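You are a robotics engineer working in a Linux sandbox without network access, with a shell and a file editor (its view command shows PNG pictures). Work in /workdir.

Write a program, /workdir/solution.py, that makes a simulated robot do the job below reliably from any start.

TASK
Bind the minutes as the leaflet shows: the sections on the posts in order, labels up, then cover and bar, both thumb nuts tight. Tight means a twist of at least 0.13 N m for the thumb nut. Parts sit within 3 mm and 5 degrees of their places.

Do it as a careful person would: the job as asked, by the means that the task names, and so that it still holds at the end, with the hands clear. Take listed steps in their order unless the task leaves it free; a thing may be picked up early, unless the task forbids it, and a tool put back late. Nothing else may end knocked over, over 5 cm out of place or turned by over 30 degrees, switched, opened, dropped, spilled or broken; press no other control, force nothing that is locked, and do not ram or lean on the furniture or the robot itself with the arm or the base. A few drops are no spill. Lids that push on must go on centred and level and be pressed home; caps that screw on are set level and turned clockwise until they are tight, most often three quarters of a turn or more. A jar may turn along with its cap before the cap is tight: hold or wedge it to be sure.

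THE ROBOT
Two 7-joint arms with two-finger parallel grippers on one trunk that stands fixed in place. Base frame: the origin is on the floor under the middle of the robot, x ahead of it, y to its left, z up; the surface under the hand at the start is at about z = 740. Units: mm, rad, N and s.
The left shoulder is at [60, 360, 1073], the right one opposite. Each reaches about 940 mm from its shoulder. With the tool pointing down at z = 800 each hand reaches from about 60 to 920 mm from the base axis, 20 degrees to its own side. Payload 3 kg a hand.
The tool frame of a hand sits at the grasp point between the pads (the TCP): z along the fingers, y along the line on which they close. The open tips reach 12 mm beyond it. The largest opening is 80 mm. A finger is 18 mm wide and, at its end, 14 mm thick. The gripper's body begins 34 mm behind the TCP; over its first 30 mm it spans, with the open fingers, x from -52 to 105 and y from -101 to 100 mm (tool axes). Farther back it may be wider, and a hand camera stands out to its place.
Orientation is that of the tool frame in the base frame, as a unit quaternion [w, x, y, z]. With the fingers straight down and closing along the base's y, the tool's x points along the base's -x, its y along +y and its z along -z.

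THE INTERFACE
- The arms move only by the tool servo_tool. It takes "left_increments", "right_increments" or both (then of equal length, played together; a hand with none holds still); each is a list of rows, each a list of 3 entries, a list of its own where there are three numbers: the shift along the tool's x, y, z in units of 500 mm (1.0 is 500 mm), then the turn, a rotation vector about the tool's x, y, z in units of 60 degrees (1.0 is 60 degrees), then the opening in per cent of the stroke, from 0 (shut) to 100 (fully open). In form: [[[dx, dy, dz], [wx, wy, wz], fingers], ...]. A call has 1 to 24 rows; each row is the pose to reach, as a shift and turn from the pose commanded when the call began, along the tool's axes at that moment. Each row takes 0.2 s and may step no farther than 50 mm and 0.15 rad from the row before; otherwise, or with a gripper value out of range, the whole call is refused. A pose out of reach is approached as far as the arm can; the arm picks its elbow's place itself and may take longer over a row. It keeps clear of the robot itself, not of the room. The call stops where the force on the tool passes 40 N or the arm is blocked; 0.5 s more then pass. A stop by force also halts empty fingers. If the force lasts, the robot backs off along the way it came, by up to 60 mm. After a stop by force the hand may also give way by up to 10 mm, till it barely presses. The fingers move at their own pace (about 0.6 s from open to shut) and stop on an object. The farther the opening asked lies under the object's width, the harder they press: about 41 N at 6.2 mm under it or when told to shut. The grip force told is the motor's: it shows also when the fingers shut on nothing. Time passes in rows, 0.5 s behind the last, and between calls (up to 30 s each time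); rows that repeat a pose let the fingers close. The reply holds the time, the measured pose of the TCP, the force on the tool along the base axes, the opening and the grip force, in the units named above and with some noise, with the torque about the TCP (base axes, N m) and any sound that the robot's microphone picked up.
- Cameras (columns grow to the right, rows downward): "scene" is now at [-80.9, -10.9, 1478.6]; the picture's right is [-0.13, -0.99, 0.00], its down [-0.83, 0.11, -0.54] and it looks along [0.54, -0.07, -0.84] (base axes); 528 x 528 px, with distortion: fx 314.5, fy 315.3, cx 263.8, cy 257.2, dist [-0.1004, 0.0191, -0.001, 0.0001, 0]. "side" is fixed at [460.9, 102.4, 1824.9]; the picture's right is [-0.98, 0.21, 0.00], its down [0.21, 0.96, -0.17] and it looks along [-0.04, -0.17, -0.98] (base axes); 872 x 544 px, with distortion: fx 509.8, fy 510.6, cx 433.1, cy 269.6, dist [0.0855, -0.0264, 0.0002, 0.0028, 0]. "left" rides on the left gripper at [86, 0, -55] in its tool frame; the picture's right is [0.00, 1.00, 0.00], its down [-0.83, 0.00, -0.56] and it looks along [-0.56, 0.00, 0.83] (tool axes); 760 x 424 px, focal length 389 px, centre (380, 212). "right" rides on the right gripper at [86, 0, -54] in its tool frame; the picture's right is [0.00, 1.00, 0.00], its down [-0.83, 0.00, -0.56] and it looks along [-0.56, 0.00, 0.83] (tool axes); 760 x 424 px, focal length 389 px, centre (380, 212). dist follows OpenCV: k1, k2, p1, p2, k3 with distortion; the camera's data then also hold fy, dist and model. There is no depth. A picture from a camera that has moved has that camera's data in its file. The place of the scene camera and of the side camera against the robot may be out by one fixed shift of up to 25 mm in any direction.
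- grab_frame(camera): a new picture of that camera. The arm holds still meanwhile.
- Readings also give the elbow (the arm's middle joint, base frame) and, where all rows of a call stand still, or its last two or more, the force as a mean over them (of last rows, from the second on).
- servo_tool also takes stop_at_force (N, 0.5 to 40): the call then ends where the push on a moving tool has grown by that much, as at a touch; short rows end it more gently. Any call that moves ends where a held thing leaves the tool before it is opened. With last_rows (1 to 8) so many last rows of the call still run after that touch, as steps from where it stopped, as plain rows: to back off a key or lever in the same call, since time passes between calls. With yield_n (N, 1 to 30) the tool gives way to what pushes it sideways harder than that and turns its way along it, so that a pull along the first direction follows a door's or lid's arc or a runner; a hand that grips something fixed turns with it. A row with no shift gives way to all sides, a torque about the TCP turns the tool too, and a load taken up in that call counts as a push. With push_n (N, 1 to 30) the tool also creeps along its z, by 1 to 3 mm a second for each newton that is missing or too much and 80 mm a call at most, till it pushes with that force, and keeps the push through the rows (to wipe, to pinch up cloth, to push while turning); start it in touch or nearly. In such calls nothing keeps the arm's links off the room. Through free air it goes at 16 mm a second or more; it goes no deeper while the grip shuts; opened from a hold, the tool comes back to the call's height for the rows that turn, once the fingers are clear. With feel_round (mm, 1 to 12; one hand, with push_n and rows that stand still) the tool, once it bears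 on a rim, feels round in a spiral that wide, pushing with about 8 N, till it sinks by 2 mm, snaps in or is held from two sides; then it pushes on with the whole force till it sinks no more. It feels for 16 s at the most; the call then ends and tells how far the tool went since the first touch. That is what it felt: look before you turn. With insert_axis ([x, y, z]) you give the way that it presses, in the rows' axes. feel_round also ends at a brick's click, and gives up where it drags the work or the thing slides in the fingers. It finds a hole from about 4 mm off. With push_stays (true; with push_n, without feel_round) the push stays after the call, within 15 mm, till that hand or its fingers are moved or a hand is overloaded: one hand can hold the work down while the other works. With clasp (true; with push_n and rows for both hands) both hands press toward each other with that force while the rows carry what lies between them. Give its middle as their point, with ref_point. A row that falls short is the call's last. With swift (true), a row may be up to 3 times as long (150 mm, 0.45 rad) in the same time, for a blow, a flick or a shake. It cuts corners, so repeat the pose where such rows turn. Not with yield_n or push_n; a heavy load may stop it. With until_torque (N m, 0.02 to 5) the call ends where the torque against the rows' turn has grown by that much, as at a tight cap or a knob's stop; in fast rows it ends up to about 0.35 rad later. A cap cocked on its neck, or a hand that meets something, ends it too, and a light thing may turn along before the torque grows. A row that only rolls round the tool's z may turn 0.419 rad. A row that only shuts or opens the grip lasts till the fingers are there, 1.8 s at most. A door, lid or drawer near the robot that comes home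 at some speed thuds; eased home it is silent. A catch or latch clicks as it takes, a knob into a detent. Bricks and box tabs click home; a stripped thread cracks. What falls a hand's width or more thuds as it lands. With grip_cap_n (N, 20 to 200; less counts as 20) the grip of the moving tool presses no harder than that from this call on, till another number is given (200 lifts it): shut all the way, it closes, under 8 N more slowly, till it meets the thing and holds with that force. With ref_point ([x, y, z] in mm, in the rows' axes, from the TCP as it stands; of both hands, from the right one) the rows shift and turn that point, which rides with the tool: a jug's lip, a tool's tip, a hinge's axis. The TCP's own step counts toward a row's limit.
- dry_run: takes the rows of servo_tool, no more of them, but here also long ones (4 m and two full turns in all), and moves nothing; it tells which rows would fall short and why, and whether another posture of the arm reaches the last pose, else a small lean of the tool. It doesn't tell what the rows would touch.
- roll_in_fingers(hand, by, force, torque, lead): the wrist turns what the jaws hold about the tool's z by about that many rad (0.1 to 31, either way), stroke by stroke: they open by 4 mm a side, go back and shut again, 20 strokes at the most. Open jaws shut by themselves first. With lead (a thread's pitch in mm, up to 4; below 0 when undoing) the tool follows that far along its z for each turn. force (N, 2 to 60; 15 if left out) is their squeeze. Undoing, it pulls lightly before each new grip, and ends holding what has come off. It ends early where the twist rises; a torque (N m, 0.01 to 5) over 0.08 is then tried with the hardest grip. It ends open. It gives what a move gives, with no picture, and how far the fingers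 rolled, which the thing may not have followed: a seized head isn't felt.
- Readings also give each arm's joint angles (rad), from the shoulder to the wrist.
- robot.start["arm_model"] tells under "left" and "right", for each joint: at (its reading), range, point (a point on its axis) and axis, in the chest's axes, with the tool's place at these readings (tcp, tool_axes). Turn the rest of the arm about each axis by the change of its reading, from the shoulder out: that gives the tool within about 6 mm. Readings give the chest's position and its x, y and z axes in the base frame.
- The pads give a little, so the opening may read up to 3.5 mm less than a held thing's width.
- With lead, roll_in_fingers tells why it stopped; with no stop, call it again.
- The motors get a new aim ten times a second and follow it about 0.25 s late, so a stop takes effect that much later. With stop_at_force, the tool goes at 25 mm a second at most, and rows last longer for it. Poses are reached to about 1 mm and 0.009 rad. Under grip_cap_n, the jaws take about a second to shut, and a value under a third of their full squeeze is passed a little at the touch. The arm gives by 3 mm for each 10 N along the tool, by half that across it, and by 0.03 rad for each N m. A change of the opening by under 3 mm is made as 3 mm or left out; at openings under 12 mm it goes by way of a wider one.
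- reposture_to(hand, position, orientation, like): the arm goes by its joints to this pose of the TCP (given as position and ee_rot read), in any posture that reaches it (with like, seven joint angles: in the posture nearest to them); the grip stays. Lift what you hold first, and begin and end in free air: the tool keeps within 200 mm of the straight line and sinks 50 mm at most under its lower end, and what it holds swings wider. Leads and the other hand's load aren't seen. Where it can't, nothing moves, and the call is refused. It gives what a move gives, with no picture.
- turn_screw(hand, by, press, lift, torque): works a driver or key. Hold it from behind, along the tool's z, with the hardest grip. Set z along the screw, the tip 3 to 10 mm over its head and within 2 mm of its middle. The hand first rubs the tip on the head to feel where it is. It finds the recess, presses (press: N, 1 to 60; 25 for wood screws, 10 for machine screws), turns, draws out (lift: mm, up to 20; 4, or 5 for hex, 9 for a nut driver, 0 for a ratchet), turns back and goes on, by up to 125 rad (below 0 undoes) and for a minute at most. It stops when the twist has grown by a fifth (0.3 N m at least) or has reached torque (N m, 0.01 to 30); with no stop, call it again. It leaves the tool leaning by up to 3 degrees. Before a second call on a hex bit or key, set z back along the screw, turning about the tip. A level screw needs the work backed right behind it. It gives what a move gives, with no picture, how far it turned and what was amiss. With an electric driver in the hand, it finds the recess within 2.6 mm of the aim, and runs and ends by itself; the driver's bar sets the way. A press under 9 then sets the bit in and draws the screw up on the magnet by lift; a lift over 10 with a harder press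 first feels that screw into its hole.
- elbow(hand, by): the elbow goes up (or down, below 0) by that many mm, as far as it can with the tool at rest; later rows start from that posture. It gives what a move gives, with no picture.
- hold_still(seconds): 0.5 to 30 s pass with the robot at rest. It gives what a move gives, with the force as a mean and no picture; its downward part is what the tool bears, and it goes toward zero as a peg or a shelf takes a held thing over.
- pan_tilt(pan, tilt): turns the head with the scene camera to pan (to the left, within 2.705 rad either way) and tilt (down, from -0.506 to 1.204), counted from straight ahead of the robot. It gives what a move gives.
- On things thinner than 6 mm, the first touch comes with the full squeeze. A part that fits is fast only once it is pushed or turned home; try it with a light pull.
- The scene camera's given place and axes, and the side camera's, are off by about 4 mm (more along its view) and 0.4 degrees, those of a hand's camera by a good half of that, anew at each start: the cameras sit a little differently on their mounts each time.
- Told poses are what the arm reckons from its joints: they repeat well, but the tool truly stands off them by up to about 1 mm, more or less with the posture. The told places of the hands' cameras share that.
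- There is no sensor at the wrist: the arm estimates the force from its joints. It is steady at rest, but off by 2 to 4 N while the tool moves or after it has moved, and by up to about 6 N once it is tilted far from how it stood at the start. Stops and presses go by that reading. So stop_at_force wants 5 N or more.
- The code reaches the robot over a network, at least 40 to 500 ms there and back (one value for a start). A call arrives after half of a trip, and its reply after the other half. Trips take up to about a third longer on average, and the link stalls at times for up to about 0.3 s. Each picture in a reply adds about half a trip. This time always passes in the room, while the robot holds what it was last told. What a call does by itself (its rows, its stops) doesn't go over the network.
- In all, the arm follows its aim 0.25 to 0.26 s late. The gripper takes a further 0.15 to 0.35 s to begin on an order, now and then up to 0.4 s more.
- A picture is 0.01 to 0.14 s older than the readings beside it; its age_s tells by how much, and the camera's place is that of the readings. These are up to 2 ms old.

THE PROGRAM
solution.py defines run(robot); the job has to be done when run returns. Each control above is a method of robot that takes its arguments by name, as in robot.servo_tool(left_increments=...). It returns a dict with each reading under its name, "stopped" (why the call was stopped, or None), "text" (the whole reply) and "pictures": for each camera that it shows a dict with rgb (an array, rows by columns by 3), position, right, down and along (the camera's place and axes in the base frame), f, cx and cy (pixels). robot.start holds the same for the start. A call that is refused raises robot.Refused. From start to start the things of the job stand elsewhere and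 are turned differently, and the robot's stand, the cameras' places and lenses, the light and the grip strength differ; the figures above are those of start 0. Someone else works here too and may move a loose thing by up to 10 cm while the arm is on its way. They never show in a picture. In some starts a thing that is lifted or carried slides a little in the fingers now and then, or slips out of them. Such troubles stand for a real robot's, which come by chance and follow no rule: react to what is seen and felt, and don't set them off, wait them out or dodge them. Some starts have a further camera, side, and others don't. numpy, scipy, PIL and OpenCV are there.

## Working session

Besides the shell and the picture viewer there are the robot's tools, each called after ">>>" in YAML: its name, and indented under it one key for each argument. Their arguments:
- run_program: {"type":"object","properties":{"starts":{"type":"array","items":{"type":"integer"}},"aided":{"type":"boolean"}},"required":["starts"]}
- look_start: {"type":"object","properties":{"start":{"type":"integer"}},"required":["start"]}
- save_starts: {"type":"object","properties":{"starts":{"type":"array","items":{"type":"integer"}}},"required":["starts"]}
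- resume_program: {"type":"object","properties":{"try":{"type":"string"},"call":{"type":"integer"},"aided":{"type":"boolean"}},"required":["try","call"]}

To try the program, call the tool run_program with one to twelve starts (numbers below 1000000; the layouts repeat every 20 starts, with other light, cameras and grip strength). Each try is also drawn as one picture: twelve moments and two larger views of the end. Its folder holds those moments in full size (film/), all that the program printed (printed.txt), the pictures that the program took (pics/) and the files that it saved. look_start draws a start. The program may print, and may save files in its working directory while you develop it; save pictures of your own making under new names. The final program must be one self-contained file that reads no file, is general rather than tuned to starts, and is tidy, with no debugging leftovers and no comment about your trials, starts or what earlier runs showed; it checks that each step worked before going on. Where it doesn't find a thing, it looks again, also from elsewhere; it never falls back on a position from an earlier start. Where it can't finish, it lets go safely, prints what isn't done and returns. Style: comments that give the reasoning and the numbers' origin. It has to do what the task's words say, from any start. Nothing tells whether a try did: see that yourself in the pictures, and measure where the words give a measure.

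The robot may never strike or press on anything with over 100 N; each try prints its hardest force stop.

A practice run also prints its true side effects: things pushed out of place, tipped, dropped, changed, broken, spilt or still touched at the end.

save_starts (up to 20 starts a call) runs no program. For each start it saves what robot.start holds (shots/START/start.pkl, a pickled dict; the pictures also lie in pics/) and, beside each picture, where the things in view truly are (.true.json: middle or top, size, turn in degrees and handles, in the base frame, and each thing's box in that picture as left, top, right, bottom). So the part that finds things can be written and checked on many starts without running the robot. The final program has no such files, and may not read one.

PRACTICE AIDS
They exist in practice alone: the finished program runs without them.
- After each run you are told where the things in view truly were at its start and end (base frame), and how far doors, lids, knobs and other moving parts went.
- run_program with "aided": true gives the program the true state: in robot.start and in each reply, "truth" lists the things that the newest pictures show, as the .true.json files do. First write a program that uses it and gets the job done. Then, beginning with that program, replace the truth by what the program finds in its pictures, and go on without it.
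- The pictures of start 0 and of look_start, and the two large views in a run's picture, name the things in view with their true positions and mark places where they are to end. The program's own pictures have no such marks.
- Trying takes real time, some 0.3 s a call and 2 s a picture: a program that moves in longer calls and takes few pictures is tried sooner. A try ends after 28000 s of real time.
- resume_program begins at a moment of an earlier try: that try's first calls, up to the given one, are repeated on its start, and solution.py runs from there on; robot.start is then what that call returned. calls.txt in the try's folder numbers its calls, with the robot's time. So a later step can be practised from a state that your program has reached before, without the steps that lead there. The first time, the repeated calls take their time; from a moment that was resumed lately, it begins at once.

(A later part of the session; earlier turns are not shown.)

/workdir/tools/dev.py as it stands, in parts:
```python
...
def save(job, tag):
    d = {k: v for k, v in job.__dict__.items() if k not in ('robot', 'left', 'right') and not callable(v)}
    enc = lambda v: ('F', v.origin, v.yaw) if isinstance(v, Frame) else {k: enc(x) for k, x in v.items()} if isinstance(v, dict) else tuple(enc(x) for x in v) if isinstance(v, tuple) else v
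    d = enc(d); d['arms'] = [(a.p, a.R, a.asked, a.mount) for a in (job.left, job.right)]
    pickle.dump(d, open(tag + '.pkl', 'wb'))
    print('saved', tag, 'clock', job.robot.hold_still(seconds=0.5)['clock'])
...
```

View /workdir/tmp/sheet_519.png

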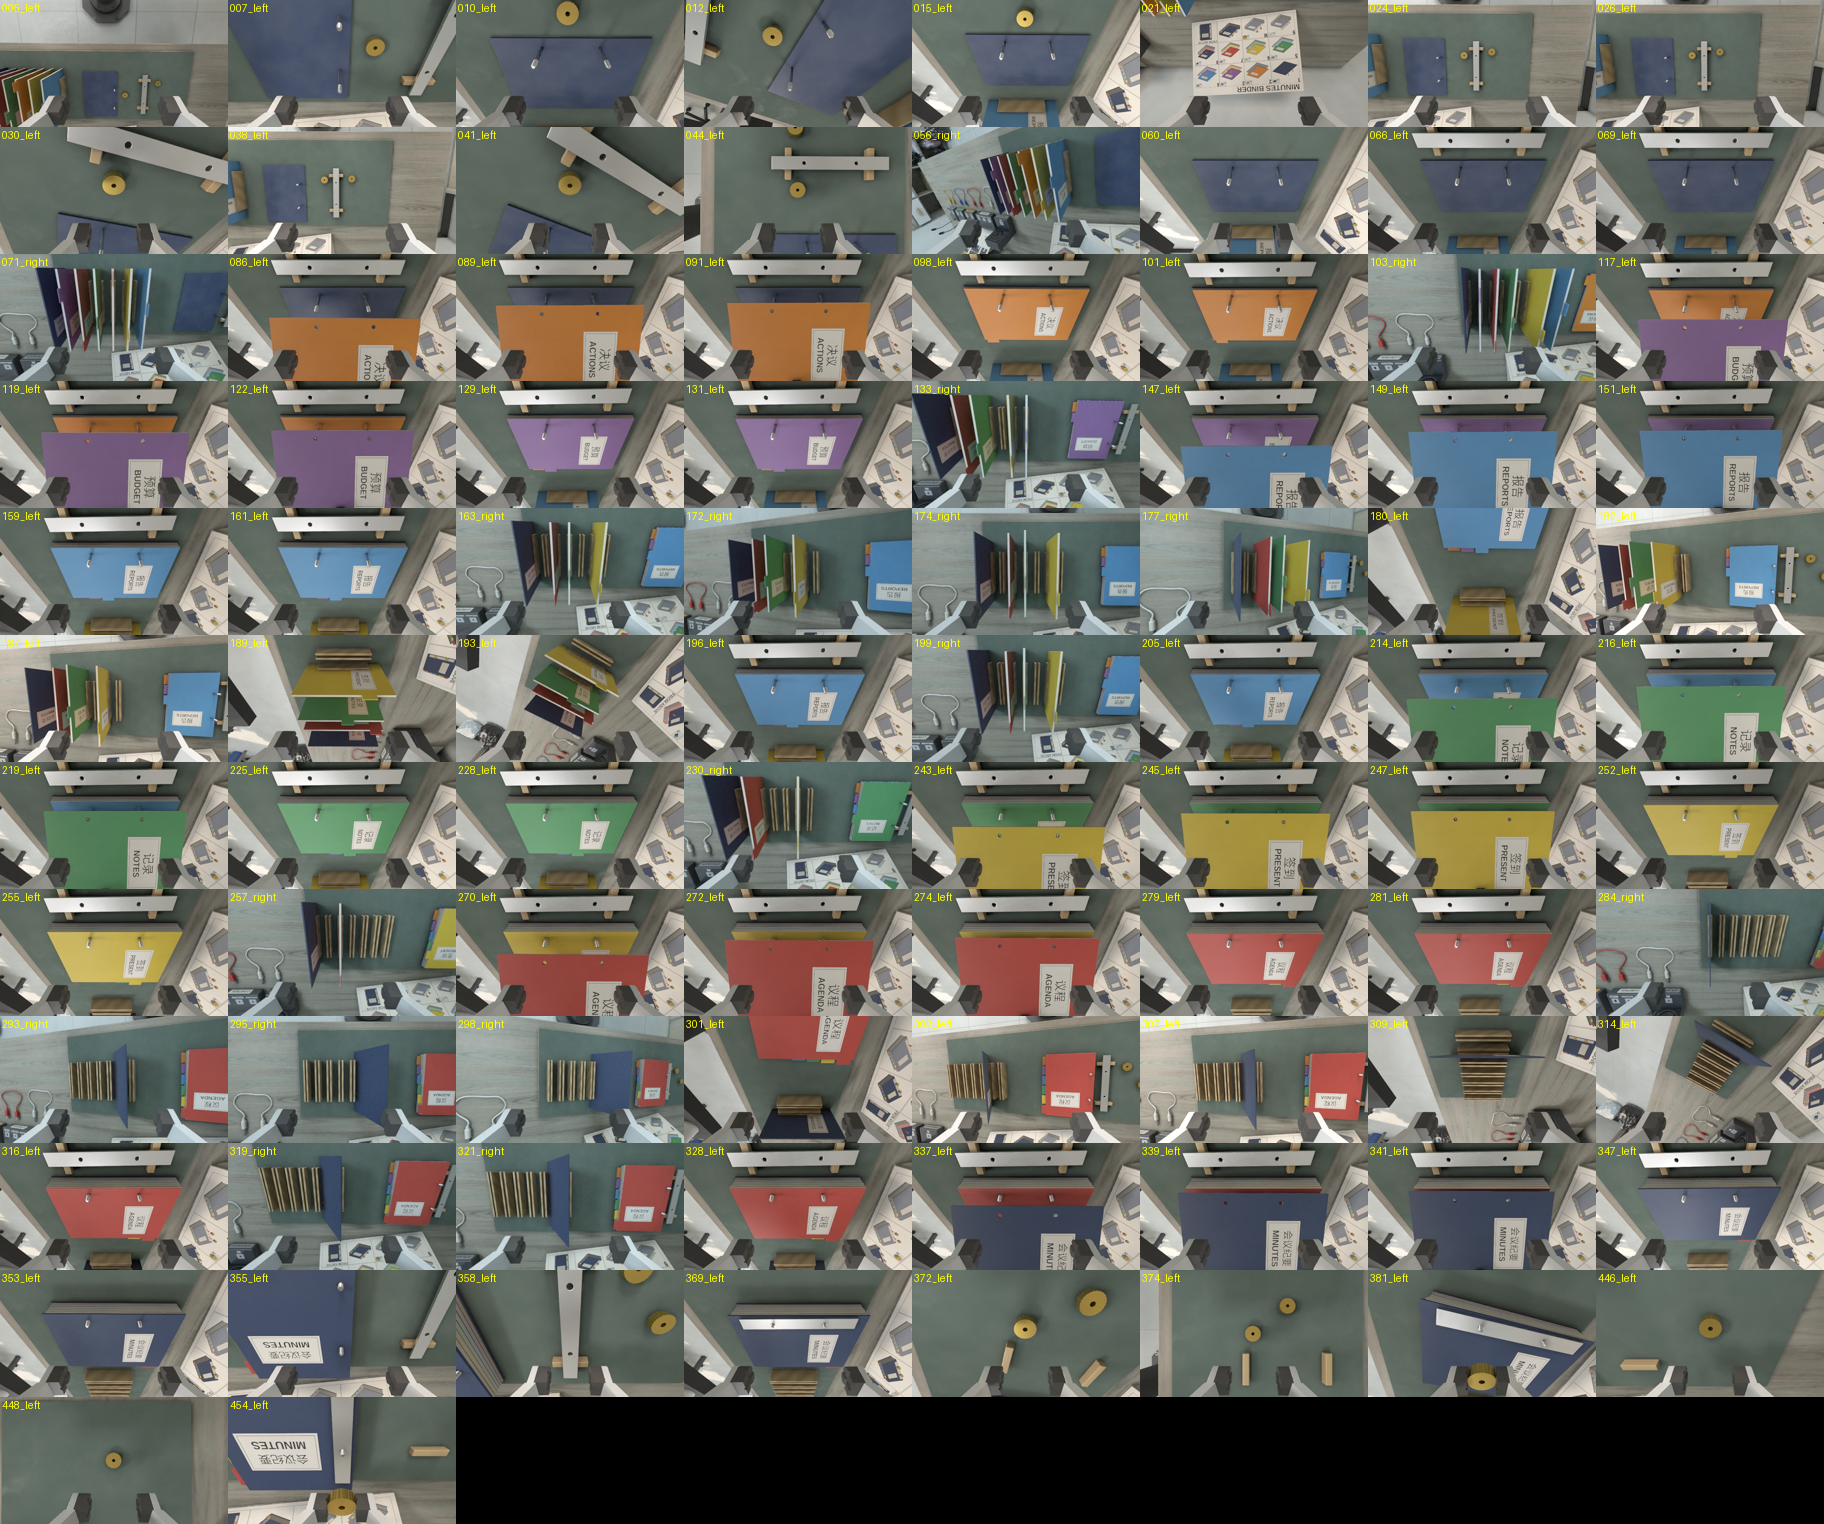

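View /workdir/tmp/sheet_521.png

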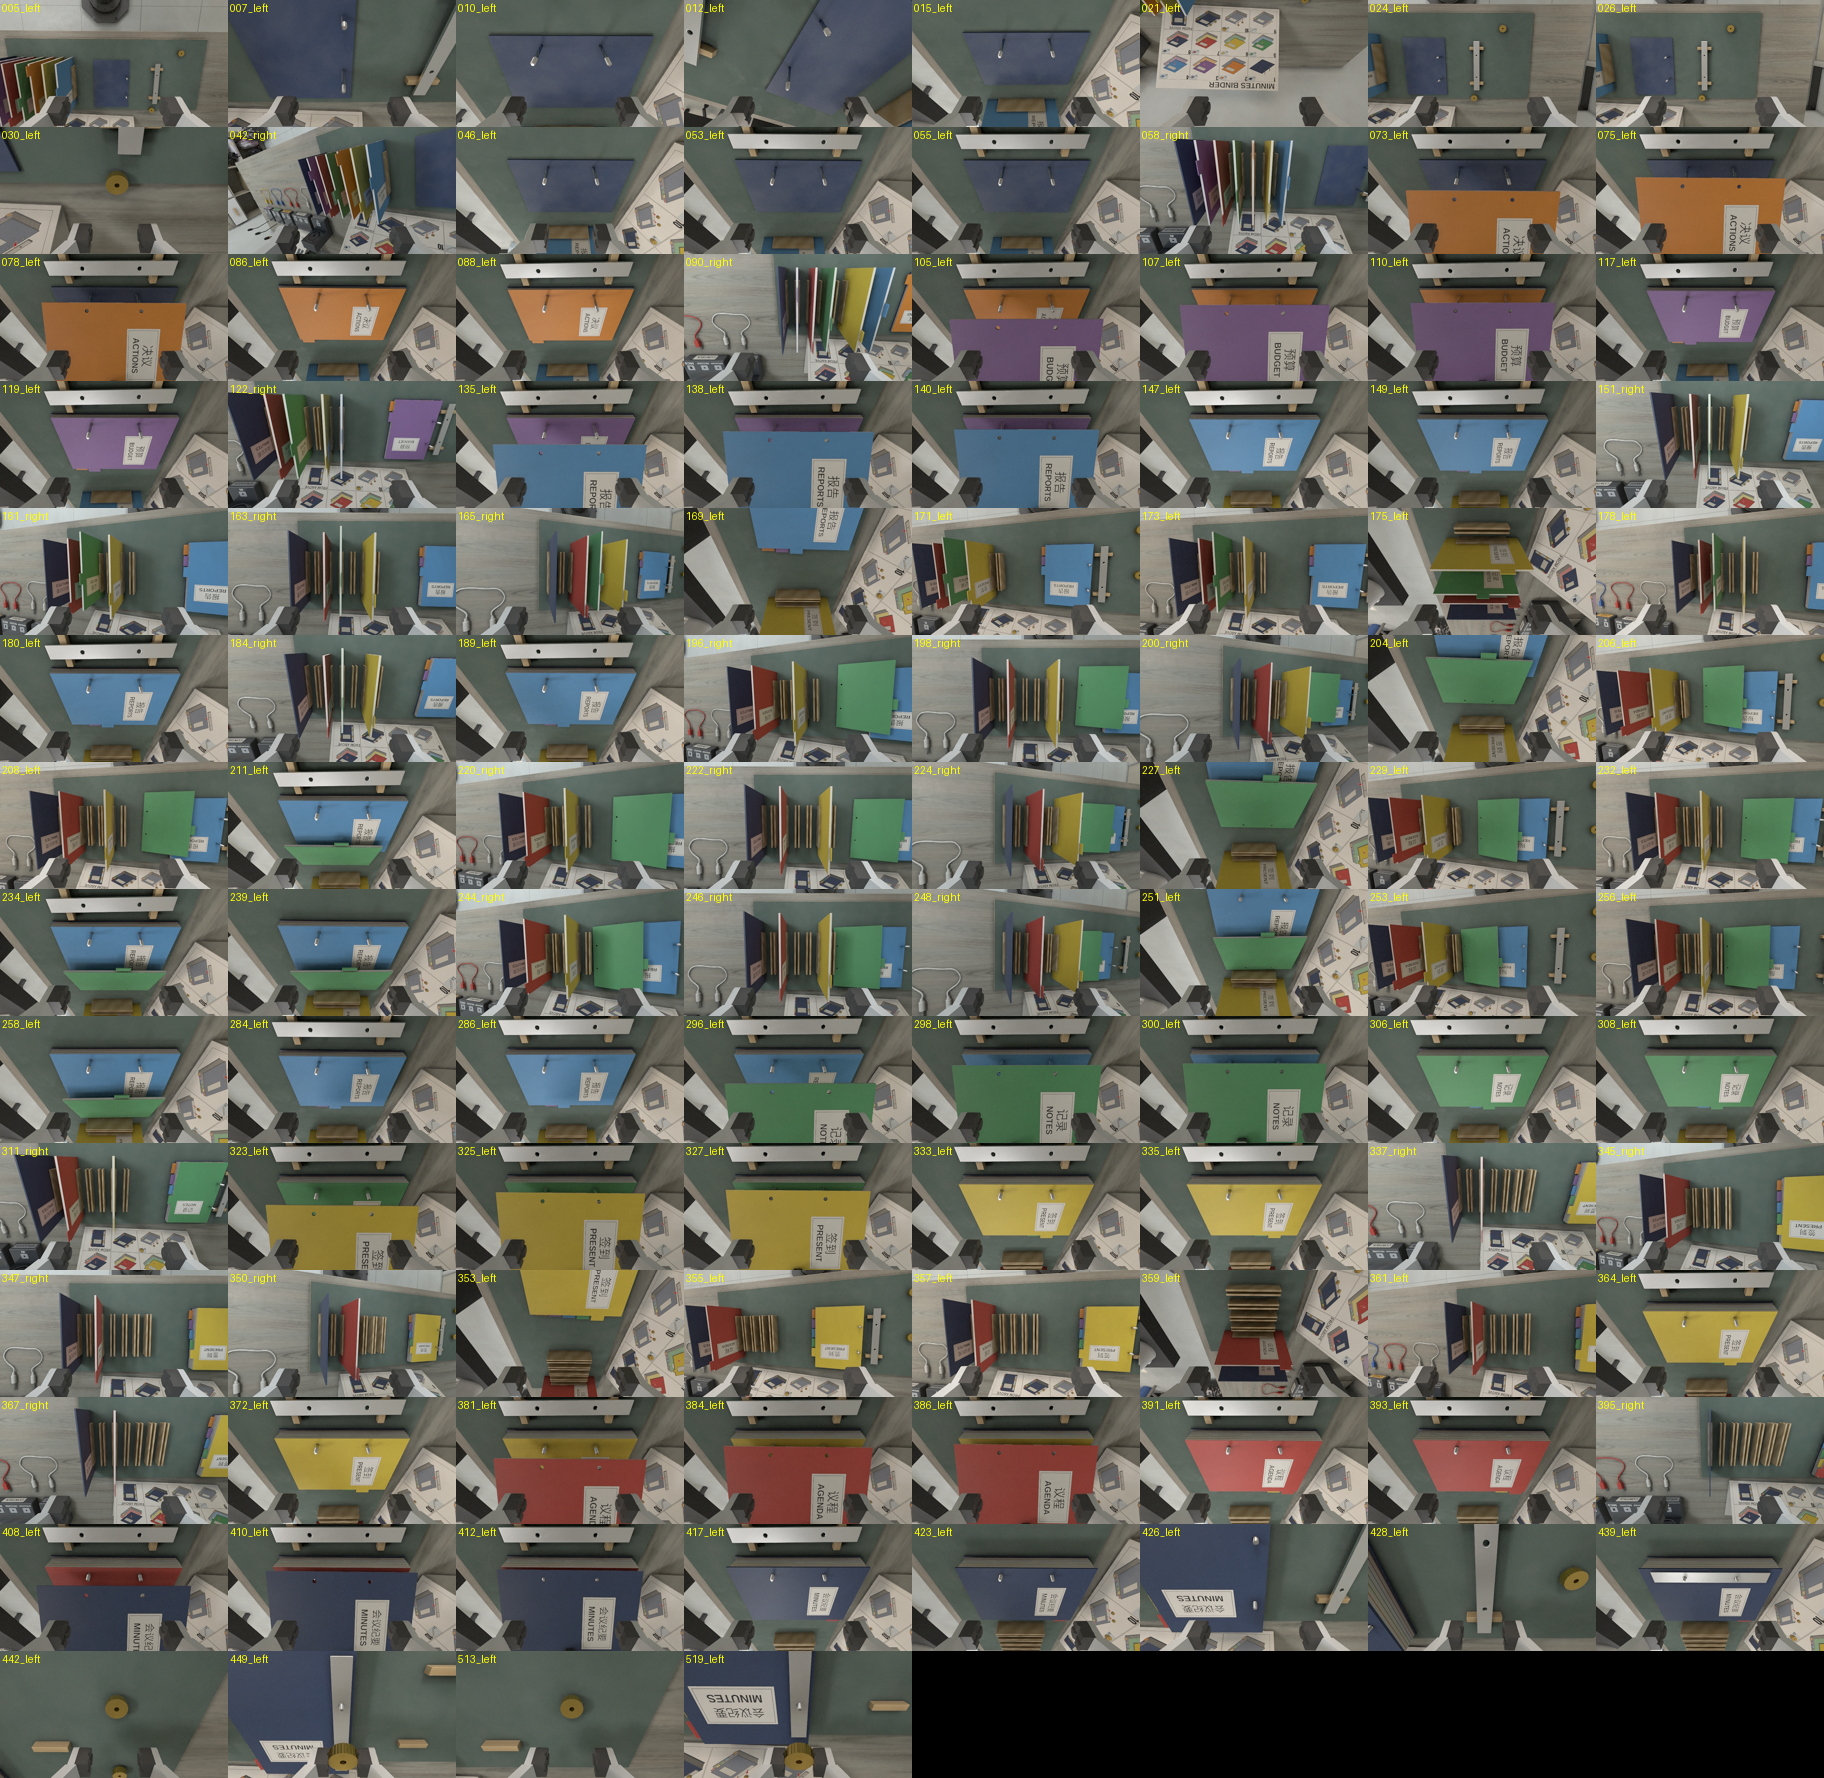

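View /workdir/tmp/sheet_524.png

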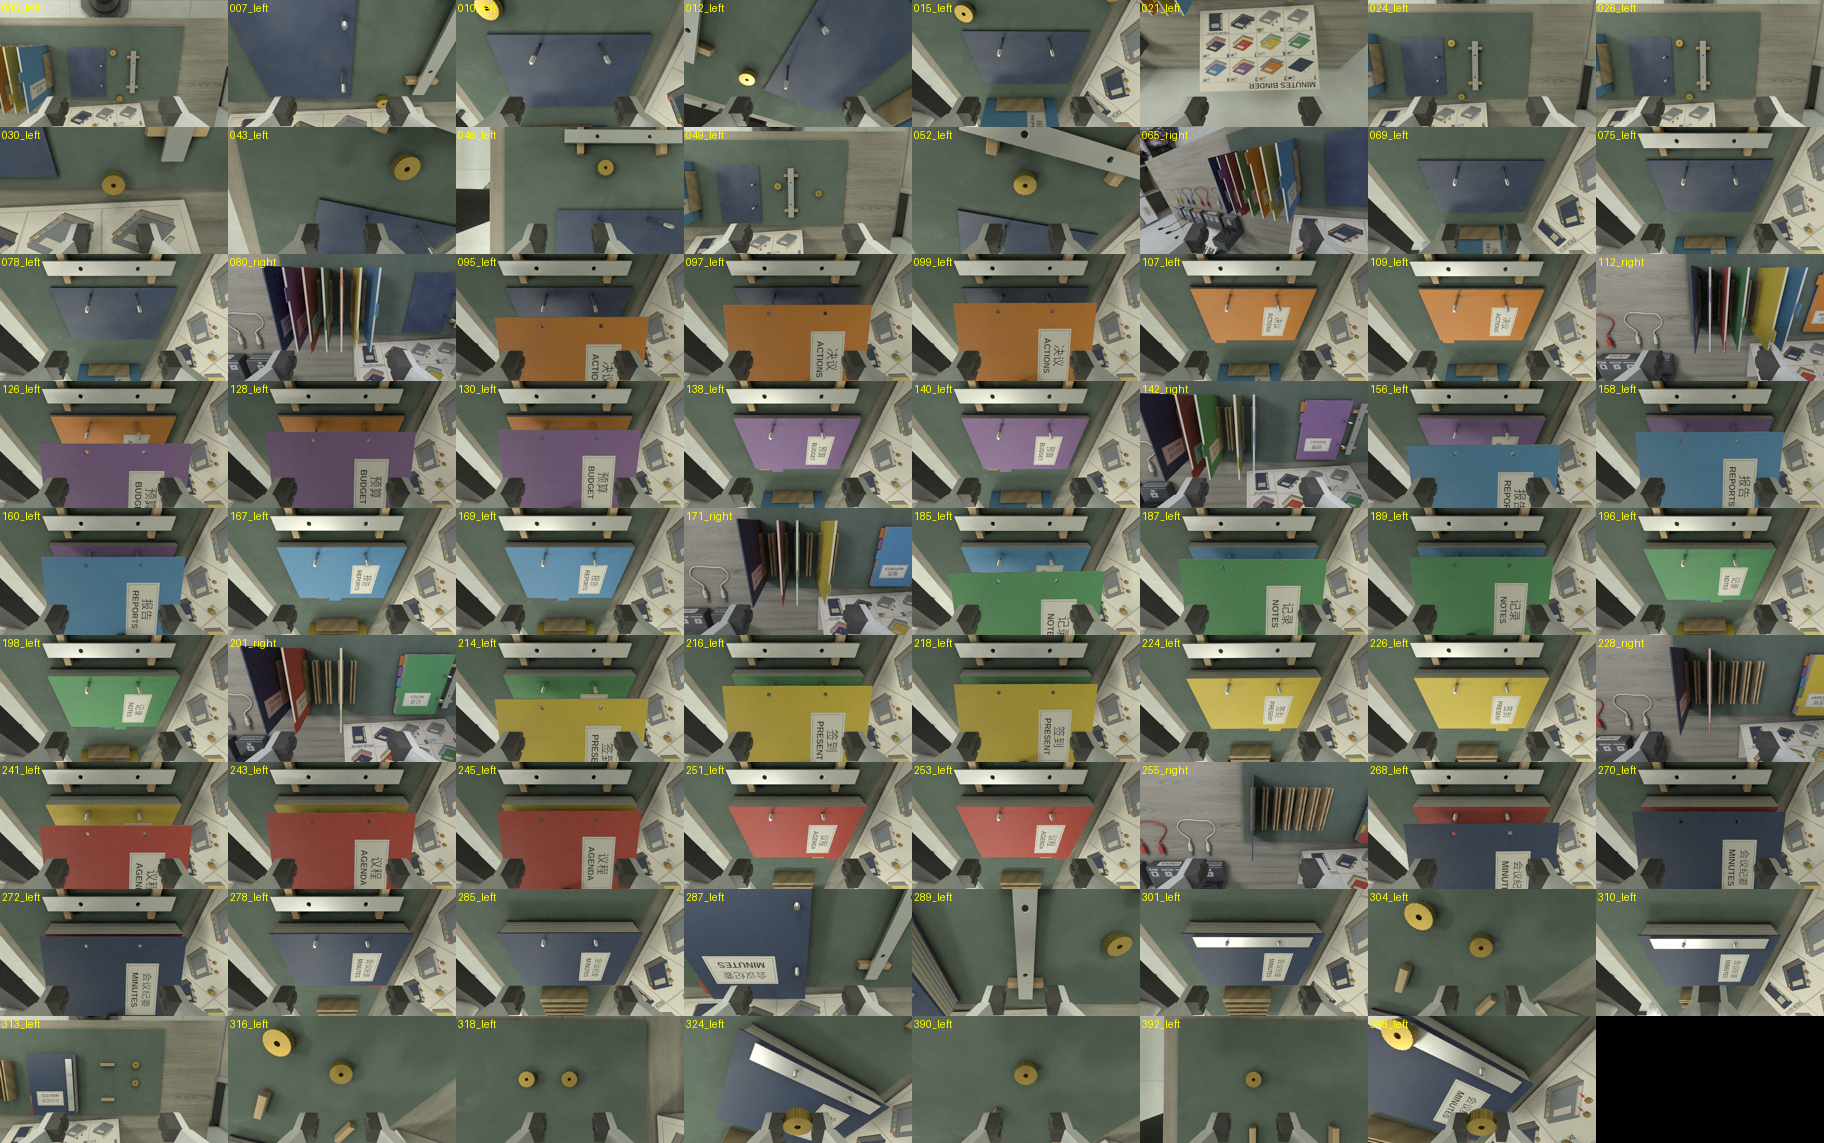

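View /workdir/tmp/sheet_525.png

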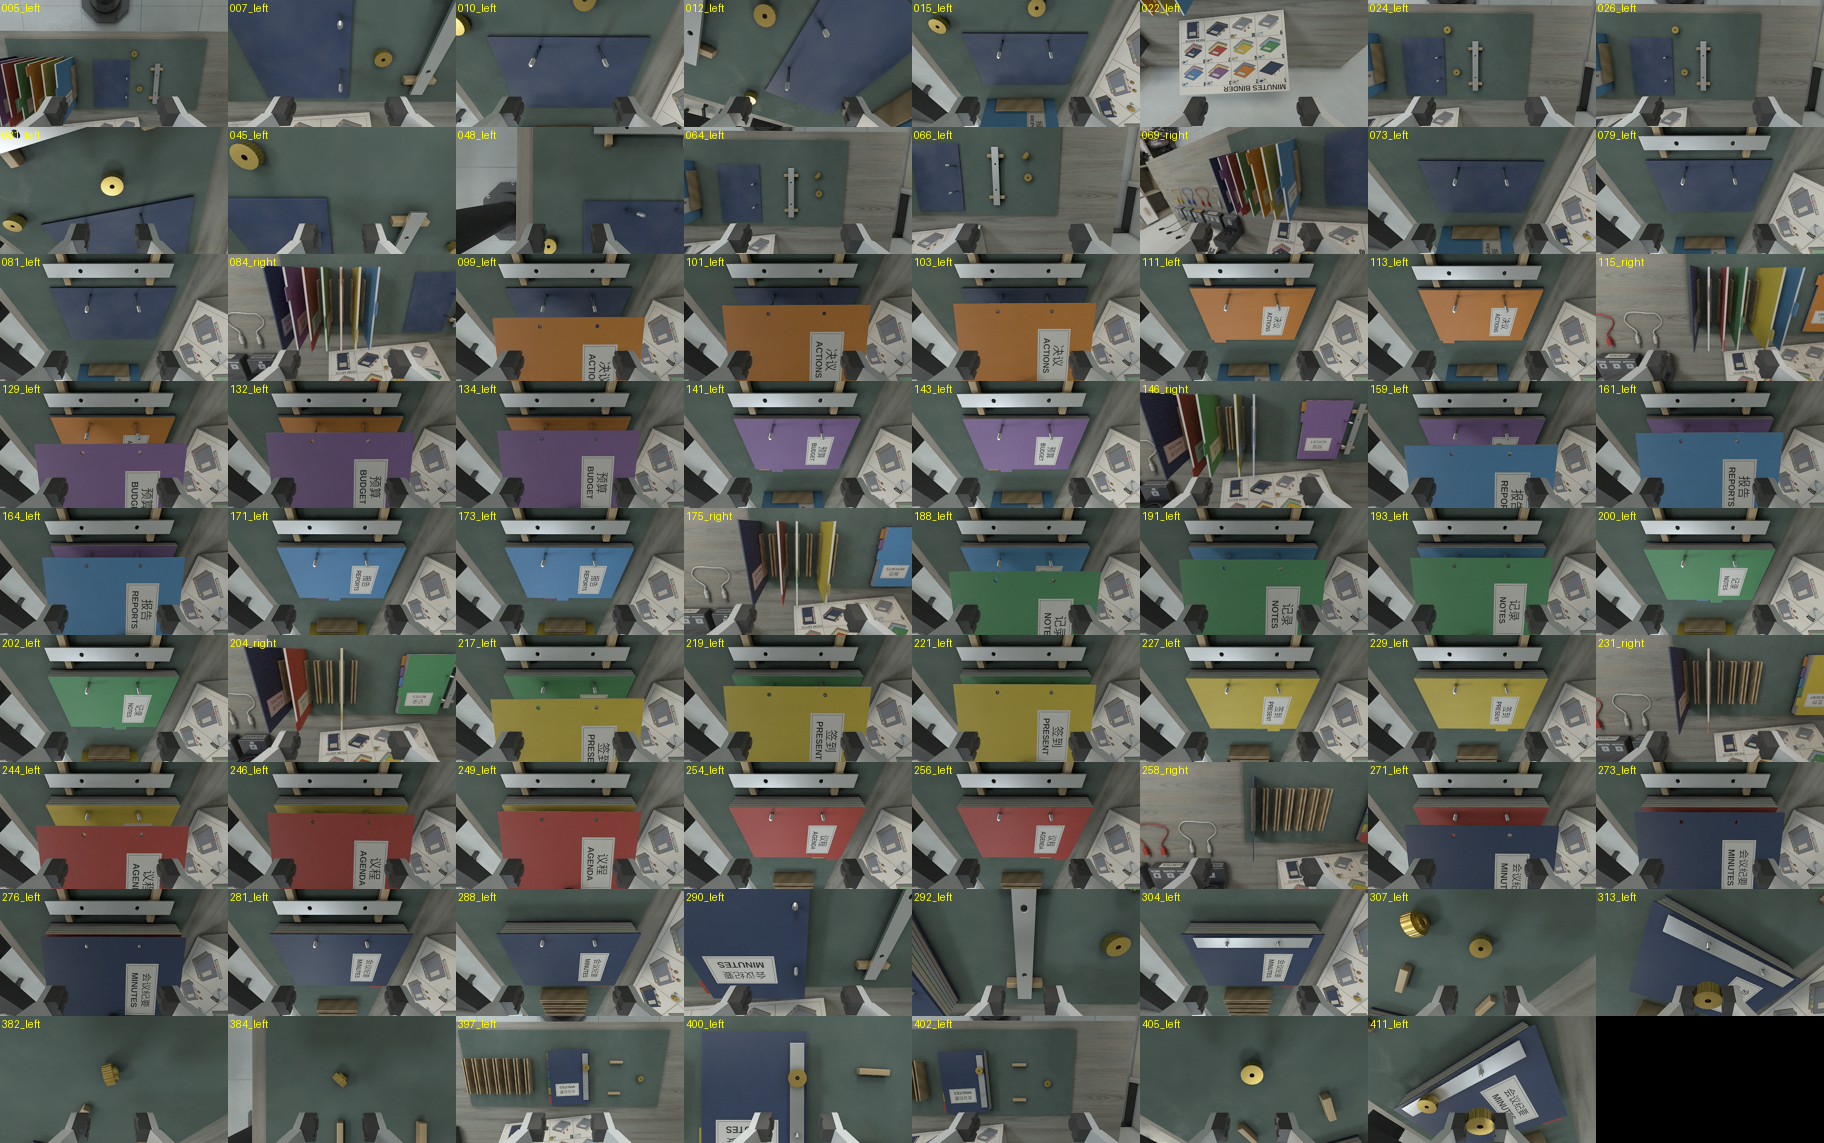

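View /workdir/tmp/sheet_516.png

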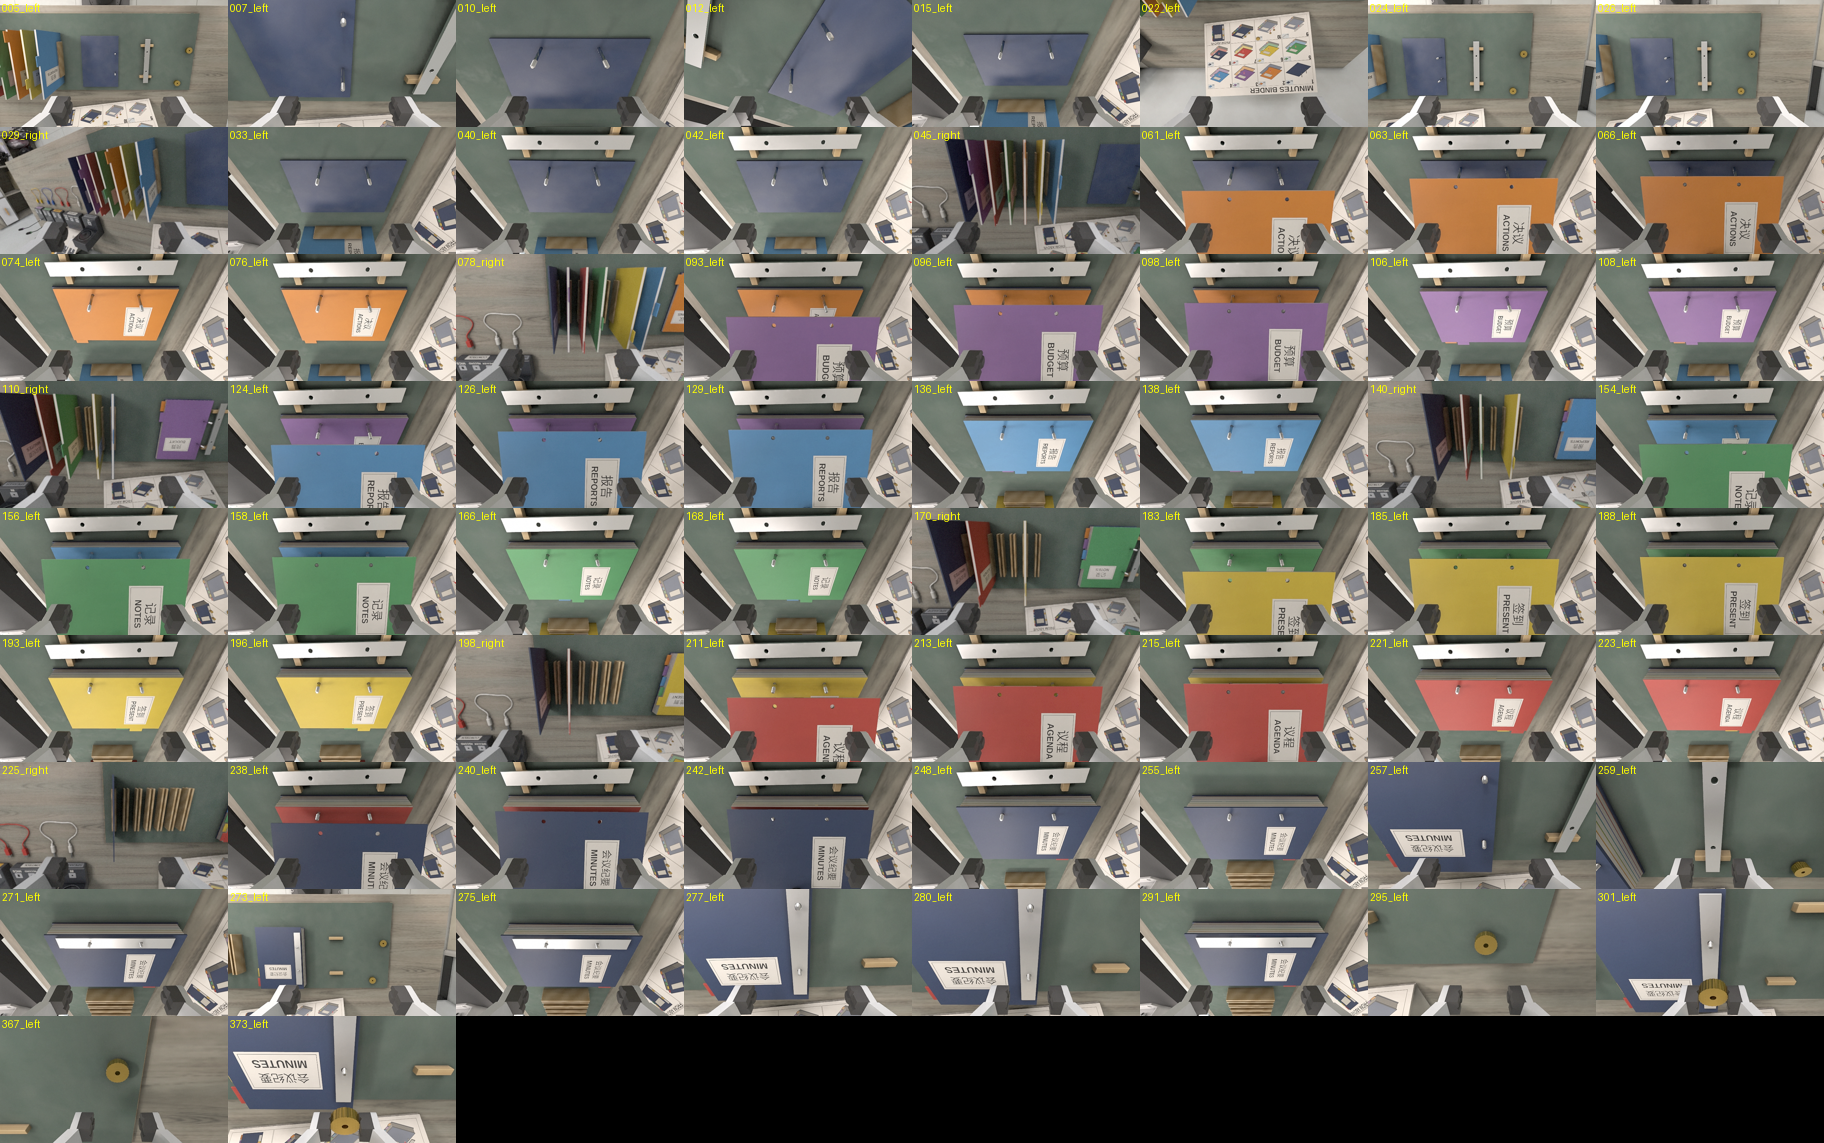

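```bash
cd /workdir; python3 - <<'E'
from PIL import Image
a=[Image.open(f'runs/097_start516/pics/{n}_left.png').convert('RGB') for n in (271,275,277,291)]
im=Image.new('RGB',(1520,848))
for i,t in enumerate(a): im.paste(t,(760*(i%2),424*(i//2)))
im.save('tmp/bar516.png')
E
sed -n 436,462p solution.py; sed -n 904,931p solution.py; sed -n 1531,1578p solution.py; sed -n 255,295p runs/097_start516/calls.txt
for s in 515 517 518 520 522 523 526; do echo "$s: $(ls runs/097_start$s/pics | grep png | sed 's/_left.png//; s/_right.png/R/' | tr '\n' ' ')"; done
```

```text
def metal_masks(view):
    """Masks of what is grey like the bar: lighter than the board and less yellow than the rests."""
    grey = (np.abs(view.red) < 0.25) & (view.blue > -0.25) & (view.blue < 0.12)
    levels = np.median(view.light) * np.array([1.3, 1.15, 1.5, 1.0, 1.8, 2.3])
    return ((grey & (view.light > level)).astype(np.uint8) for level in levels)


def shows_strip(view, mask, frame):
    """Whether the mask covers a bar at this frame and ends at a long side; a label may touch the other."""
    grid = frame.points([[[x, y, 0] for x in range(-76, 77, 4)] for y in (-7, 7, -14, 14)])
    shares = np.mean(view.sample(grid, mask) > 0.5, 1)
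    return shares[:2].mean() > 0.8 and shares[2:].min() < 0.4


def find_bars(view, z):
    """What may be the bar, laid on the level plane z: two small holes in a grey strip, a post gap apart."""
    for mask in metal_masks(view):
        contours, tree = cv2.findContours(mask, cv2.RETR_CCOMP, cv2.CHAIN_APPROX_NONE)
        inner = [c[:, 0] for k, c in enumerate(contours) if tree[0, k, 3] >= 0 and 8 < len(c) < 40]
        holes = [view.on_plane(c.mean(0), z * Z) for c in inner]
        for a, b in combinations(sorted(holes, key=lambda hole: hole[0]), 2):
            if abs(np.linalg.norm(b - a) - POST_GAP) < 6:
                frame = between(a, b)
                if shows_strip(view, mask, frame):
                    yield frame


    def see_posts(self, view, reach):
        """Follows the posts as the loose binder shifts. The tips' gap has to give their known height;
        less strictly once all sheets are on, as the bar's glare blurs a tip and a close look follows."""
        P, slack = self.posts, 1.2 if self.slots else 3.0
        found = [find_tip(view, top, reach, P.R @ X) for top in P.points(PAIR)]
        pixels = np.array([pixel for pixel, _ in found])
        seen, turn = fit_pair(view, pixels, P.origin, P.R)
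        if min(score for _, score in found) < 0.45 or abs(seen[2] - P.origin[2]) > slack or abs(turn) > reach:
            return False
        self.posts = Frame(view.on_plane(pixels, P.origin).mean(0), P.yaw + turn)
        return True

    def measure_posts(self, reach=5.0):
        """Measures the posts, and returns that picture. If they are not found, it looks from
        elsewhere and more widely, and seeks the whole binder anew."""
        for attempt, (x, y) in enumerate(((0, 118), (0, 70), (0, 118), (60, 90), (-60, 118), (-90, 50))):
            if attempt in (2, 4):
                with suppress(Trouble):                 # a fallen sheet may hide its outline
                    self.find_binder()
            P = self.posts
            view = self.look_from(self.left, P.at(x, y, 130), P.at(0, -12), P.R @ [y, -x, 0],
                                  P.origin[2] + 45, settle=3)
            if self.see_posts(view, 12.0 if attempt else reach):
                return view
        raise Trouble("the posts are not in sight")

    # ------------------------------------------------------------ leaflet and rack

    def see_bar(self):
        """The middle of the bar's top and its axes, or None. Unless it lies level at the expected
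        height, a second picture from beside it tells each hole's height."""
        guess = self.bar
        views = [self.look_close(guess.origin, guess.R @ DOWN)]
        level = self.see_pair(views[0], guess, find_hole, 5.0)
        if level is not None:
            return level.origin, level.R
        views.append(self.look_close(guess.at(0, 50, 20), guess.R @ DOWN))
        a, b = (triangulate(views, [find_hole(view, hole, 10.0)[0] for view in views])
                for hole in guess.points(PAIR))
        if abs(np.linalg.norm(b - a) - POST_GAP) > 2:
            return None
        along, across = unit(b - a), unit(np.cross(Z, b - a))
        return (a + b) / 2, np.column_stack([along, across, np.cross(along, across)])

    def draw_out(self, middle, axes, y):
        """Where a finger has no room beside the bar, two fingertips press on it and draw it to `y`
        from the posts. The arm gives by 2 mm, which makes 7 N."""
        P, hand = self.posts, self.left
        press = middle + 3 * np.sign(y) * axes[:, 1] + (FINGER_TIP - 2) * Z
        hand.asked = 80.0
        hand.travel(press + 10 * Z, axes @ ACROSS, self.floor + LOW)
        hand.go(press, step=3.0, settle=1, stop_at_force=25)
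        hand.go(np.r_[P.at(0, y)[:2], hand.p[2]], P.R @ ACROSS, step=5.0, turn=0.05, stop_at_force=25)
        hand.lift(70)

    def pick_bar(self, middle, axes):
        """Takes the bar between its holes. Returns the TCP's place in the bar's frame, or None."""
        hand, R = self.left, axes @ DOWN
        ground = self.floor + self.stack * (middle[2] > self.floor + self.stack)
        points = self.obstacles(ground, self.nuts)
        grips = [middle + axes @ [x, 0, 4.5] for x in (0, -12, 12, -24, 24)]
        grips = [np.r_[p[:2], max(p[2], ground + FINGER_TIP + 1.2)] for p in grips]
        p = max(grips, key=lambda p: min(room(points, p, R), 4.0))
        if room(points, p, R) < 0:
            self.draw_out(middle, axes, 80.0 if ground == self.floor else -50.0)
            return None
        hand.travel(p + 15 * Z, R, hand.p[2] - 25)
        hand.go(p, step=8.0, settle=3, stop_at_force=10)
        if not hand.grip(BAR[1]):
            hand.release(BAR[1] + 14)
            return None
        grip = (hand.p_now - middle) @ axes * [1, 0, 1]         # the closing fingers centre the bar
        hand.lift_to(self.floor + LOW, step=15.0)
        return grip

    def lay_bar(self):
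255 484.5 s servo_tool
256 486.6 s servo_tool
257 488.4 s servo_tool
258 491.8 s servo_tool
259 492.1 s grab_frame
260 493.3 s servo_tool
261 494.8 s servo_tool
262 497.9 s servo_tool
263 499.8 s servo_tool
264 503.2 s servo_tool
265 505.4 s servo_tool
266 507.0 s servo_tool
267 508.0 s servo_tool
268 511.2 s servo_tool
269 512.9 s servo_tool
270 516.1 s servo_tool
271 517.7 s servo_tool
272 518.7 s servo_tool
273 522.0 s servo_tool
274 523.4 s servo_tool
275 526.6 s servo_tool
276 528.2 s servo_tool
277 529.2 s servo_tool
278 532.5 s servo_tool
279 533.9 s servo_tool
280 537.1 s servo_tool
281 538.9 s servo_tool
282 539.9 s servo_tool
283 543.1 s servo_tool
284 544.7 s servo_tool
285 548.0 s servo_tool
286 549.6 s servo_tool
287 550.6 s servo_tool
288 553.8 s servo_tool
289 555.4 s servo_tool
290 558.6 s servo_tool
291 560.0 s servo_tool
292 561.0 s servo_tool
293 564.2 s servo_tool
294 566.3 s servo_tool
295 569.5 s servo_tool
515: 000 000R 000_scene.png 000_side.png 005 007 010 012 015 021 024 026 029R 033 039 042 044R 059 061 064 072 074 076R 091 094 096 103 106 108R 122 124 130 140 142 144 152 154 156R 170 172 174 181 183 185R 198 201 203 209 211 213R 226 228 230 236 238 240R 253 255 258 263 270 272 274 286 289 296 362 368 
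517: 000 000R 000_scene.png 000_side.png 005 007 010 012 015 022 024 026 030 032 035 037R 041 048 050 053R 068 070 073 081 083 085R 100 103 105 112 114 117R 131 133 135 142 144 146R 160 162 165 172 174 176R 189 191 194 199 202 204R 217 219 221 227 229 231R 244 246 248 254 261 263 265 277 280 287 354 360 
518: 000 000R 000_scene.png 000_side.png 005 007 010 012 015 022 024 026 029R 033 039 042 044R 060 062 065 073 075 077R 092 095 097 099 107 109 111R 125 127 129 137 139 141R 155 157 159 166 169 171R 184 186 188 194 196 198R 211 214 216 222 224 226R 239 241 243 249 255 258 260 272 275 281 348 355 
520: 000 000R 000_scene.png 000_side.png 005 007 010 012 015 022 024 026 029R 033 039 042 044R 059 061 064 072 074 076R 092 094 096 104 106 109R 122 125 127 134 136 139R 152 154 157 164 166 168R 181 184 186 192 194 196R 209 211 213 219 221 223R 236 239 241 246 253 255 257 269 272 279 345 353 
522: 000 000R 000_scene.png 000_side.png 005 007 010 012 015 022 024 026 029R 033 039 042 044R 060 062 065 073 075 077R 092 095 097 099 101 109 112 114R 128 130 132 140 142 144R 158 160 162 164 171 174 176R 189 191 193 199 201 203R 217 219 221 227 229 231R 244 246 248 254 260 263 265 277 280 286 352 359 
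523: 000 000R 000_scene.png 000_side.png 005 007 010 012 015 022 024 026 030 043R 047 054 056 059R 074 077 079 087 090 092R 107 109 111 113 116 123 126 128R 142 144 146 153 155 158R 171 173 176 183 185 187R 200 202 205 210 212 215R 228 230 232 238 240 242R 255 257 259 265 272 274 276 288 305 312 378 384 
526: 000 000R 000_scene.png 000_side.png 005 007 010 012 015 022 024 026 030 043R 047 054 057 059R 075 077 080 087 090 092R 107 109 111 119 121 123R 137 139 141 149 151 153R 167 169 171 178 180 182R 195 198 200 206 208 210R 223 225 227 233 235 237R 250 252 254 260 267 269 271 283 286 292 358 365 
```

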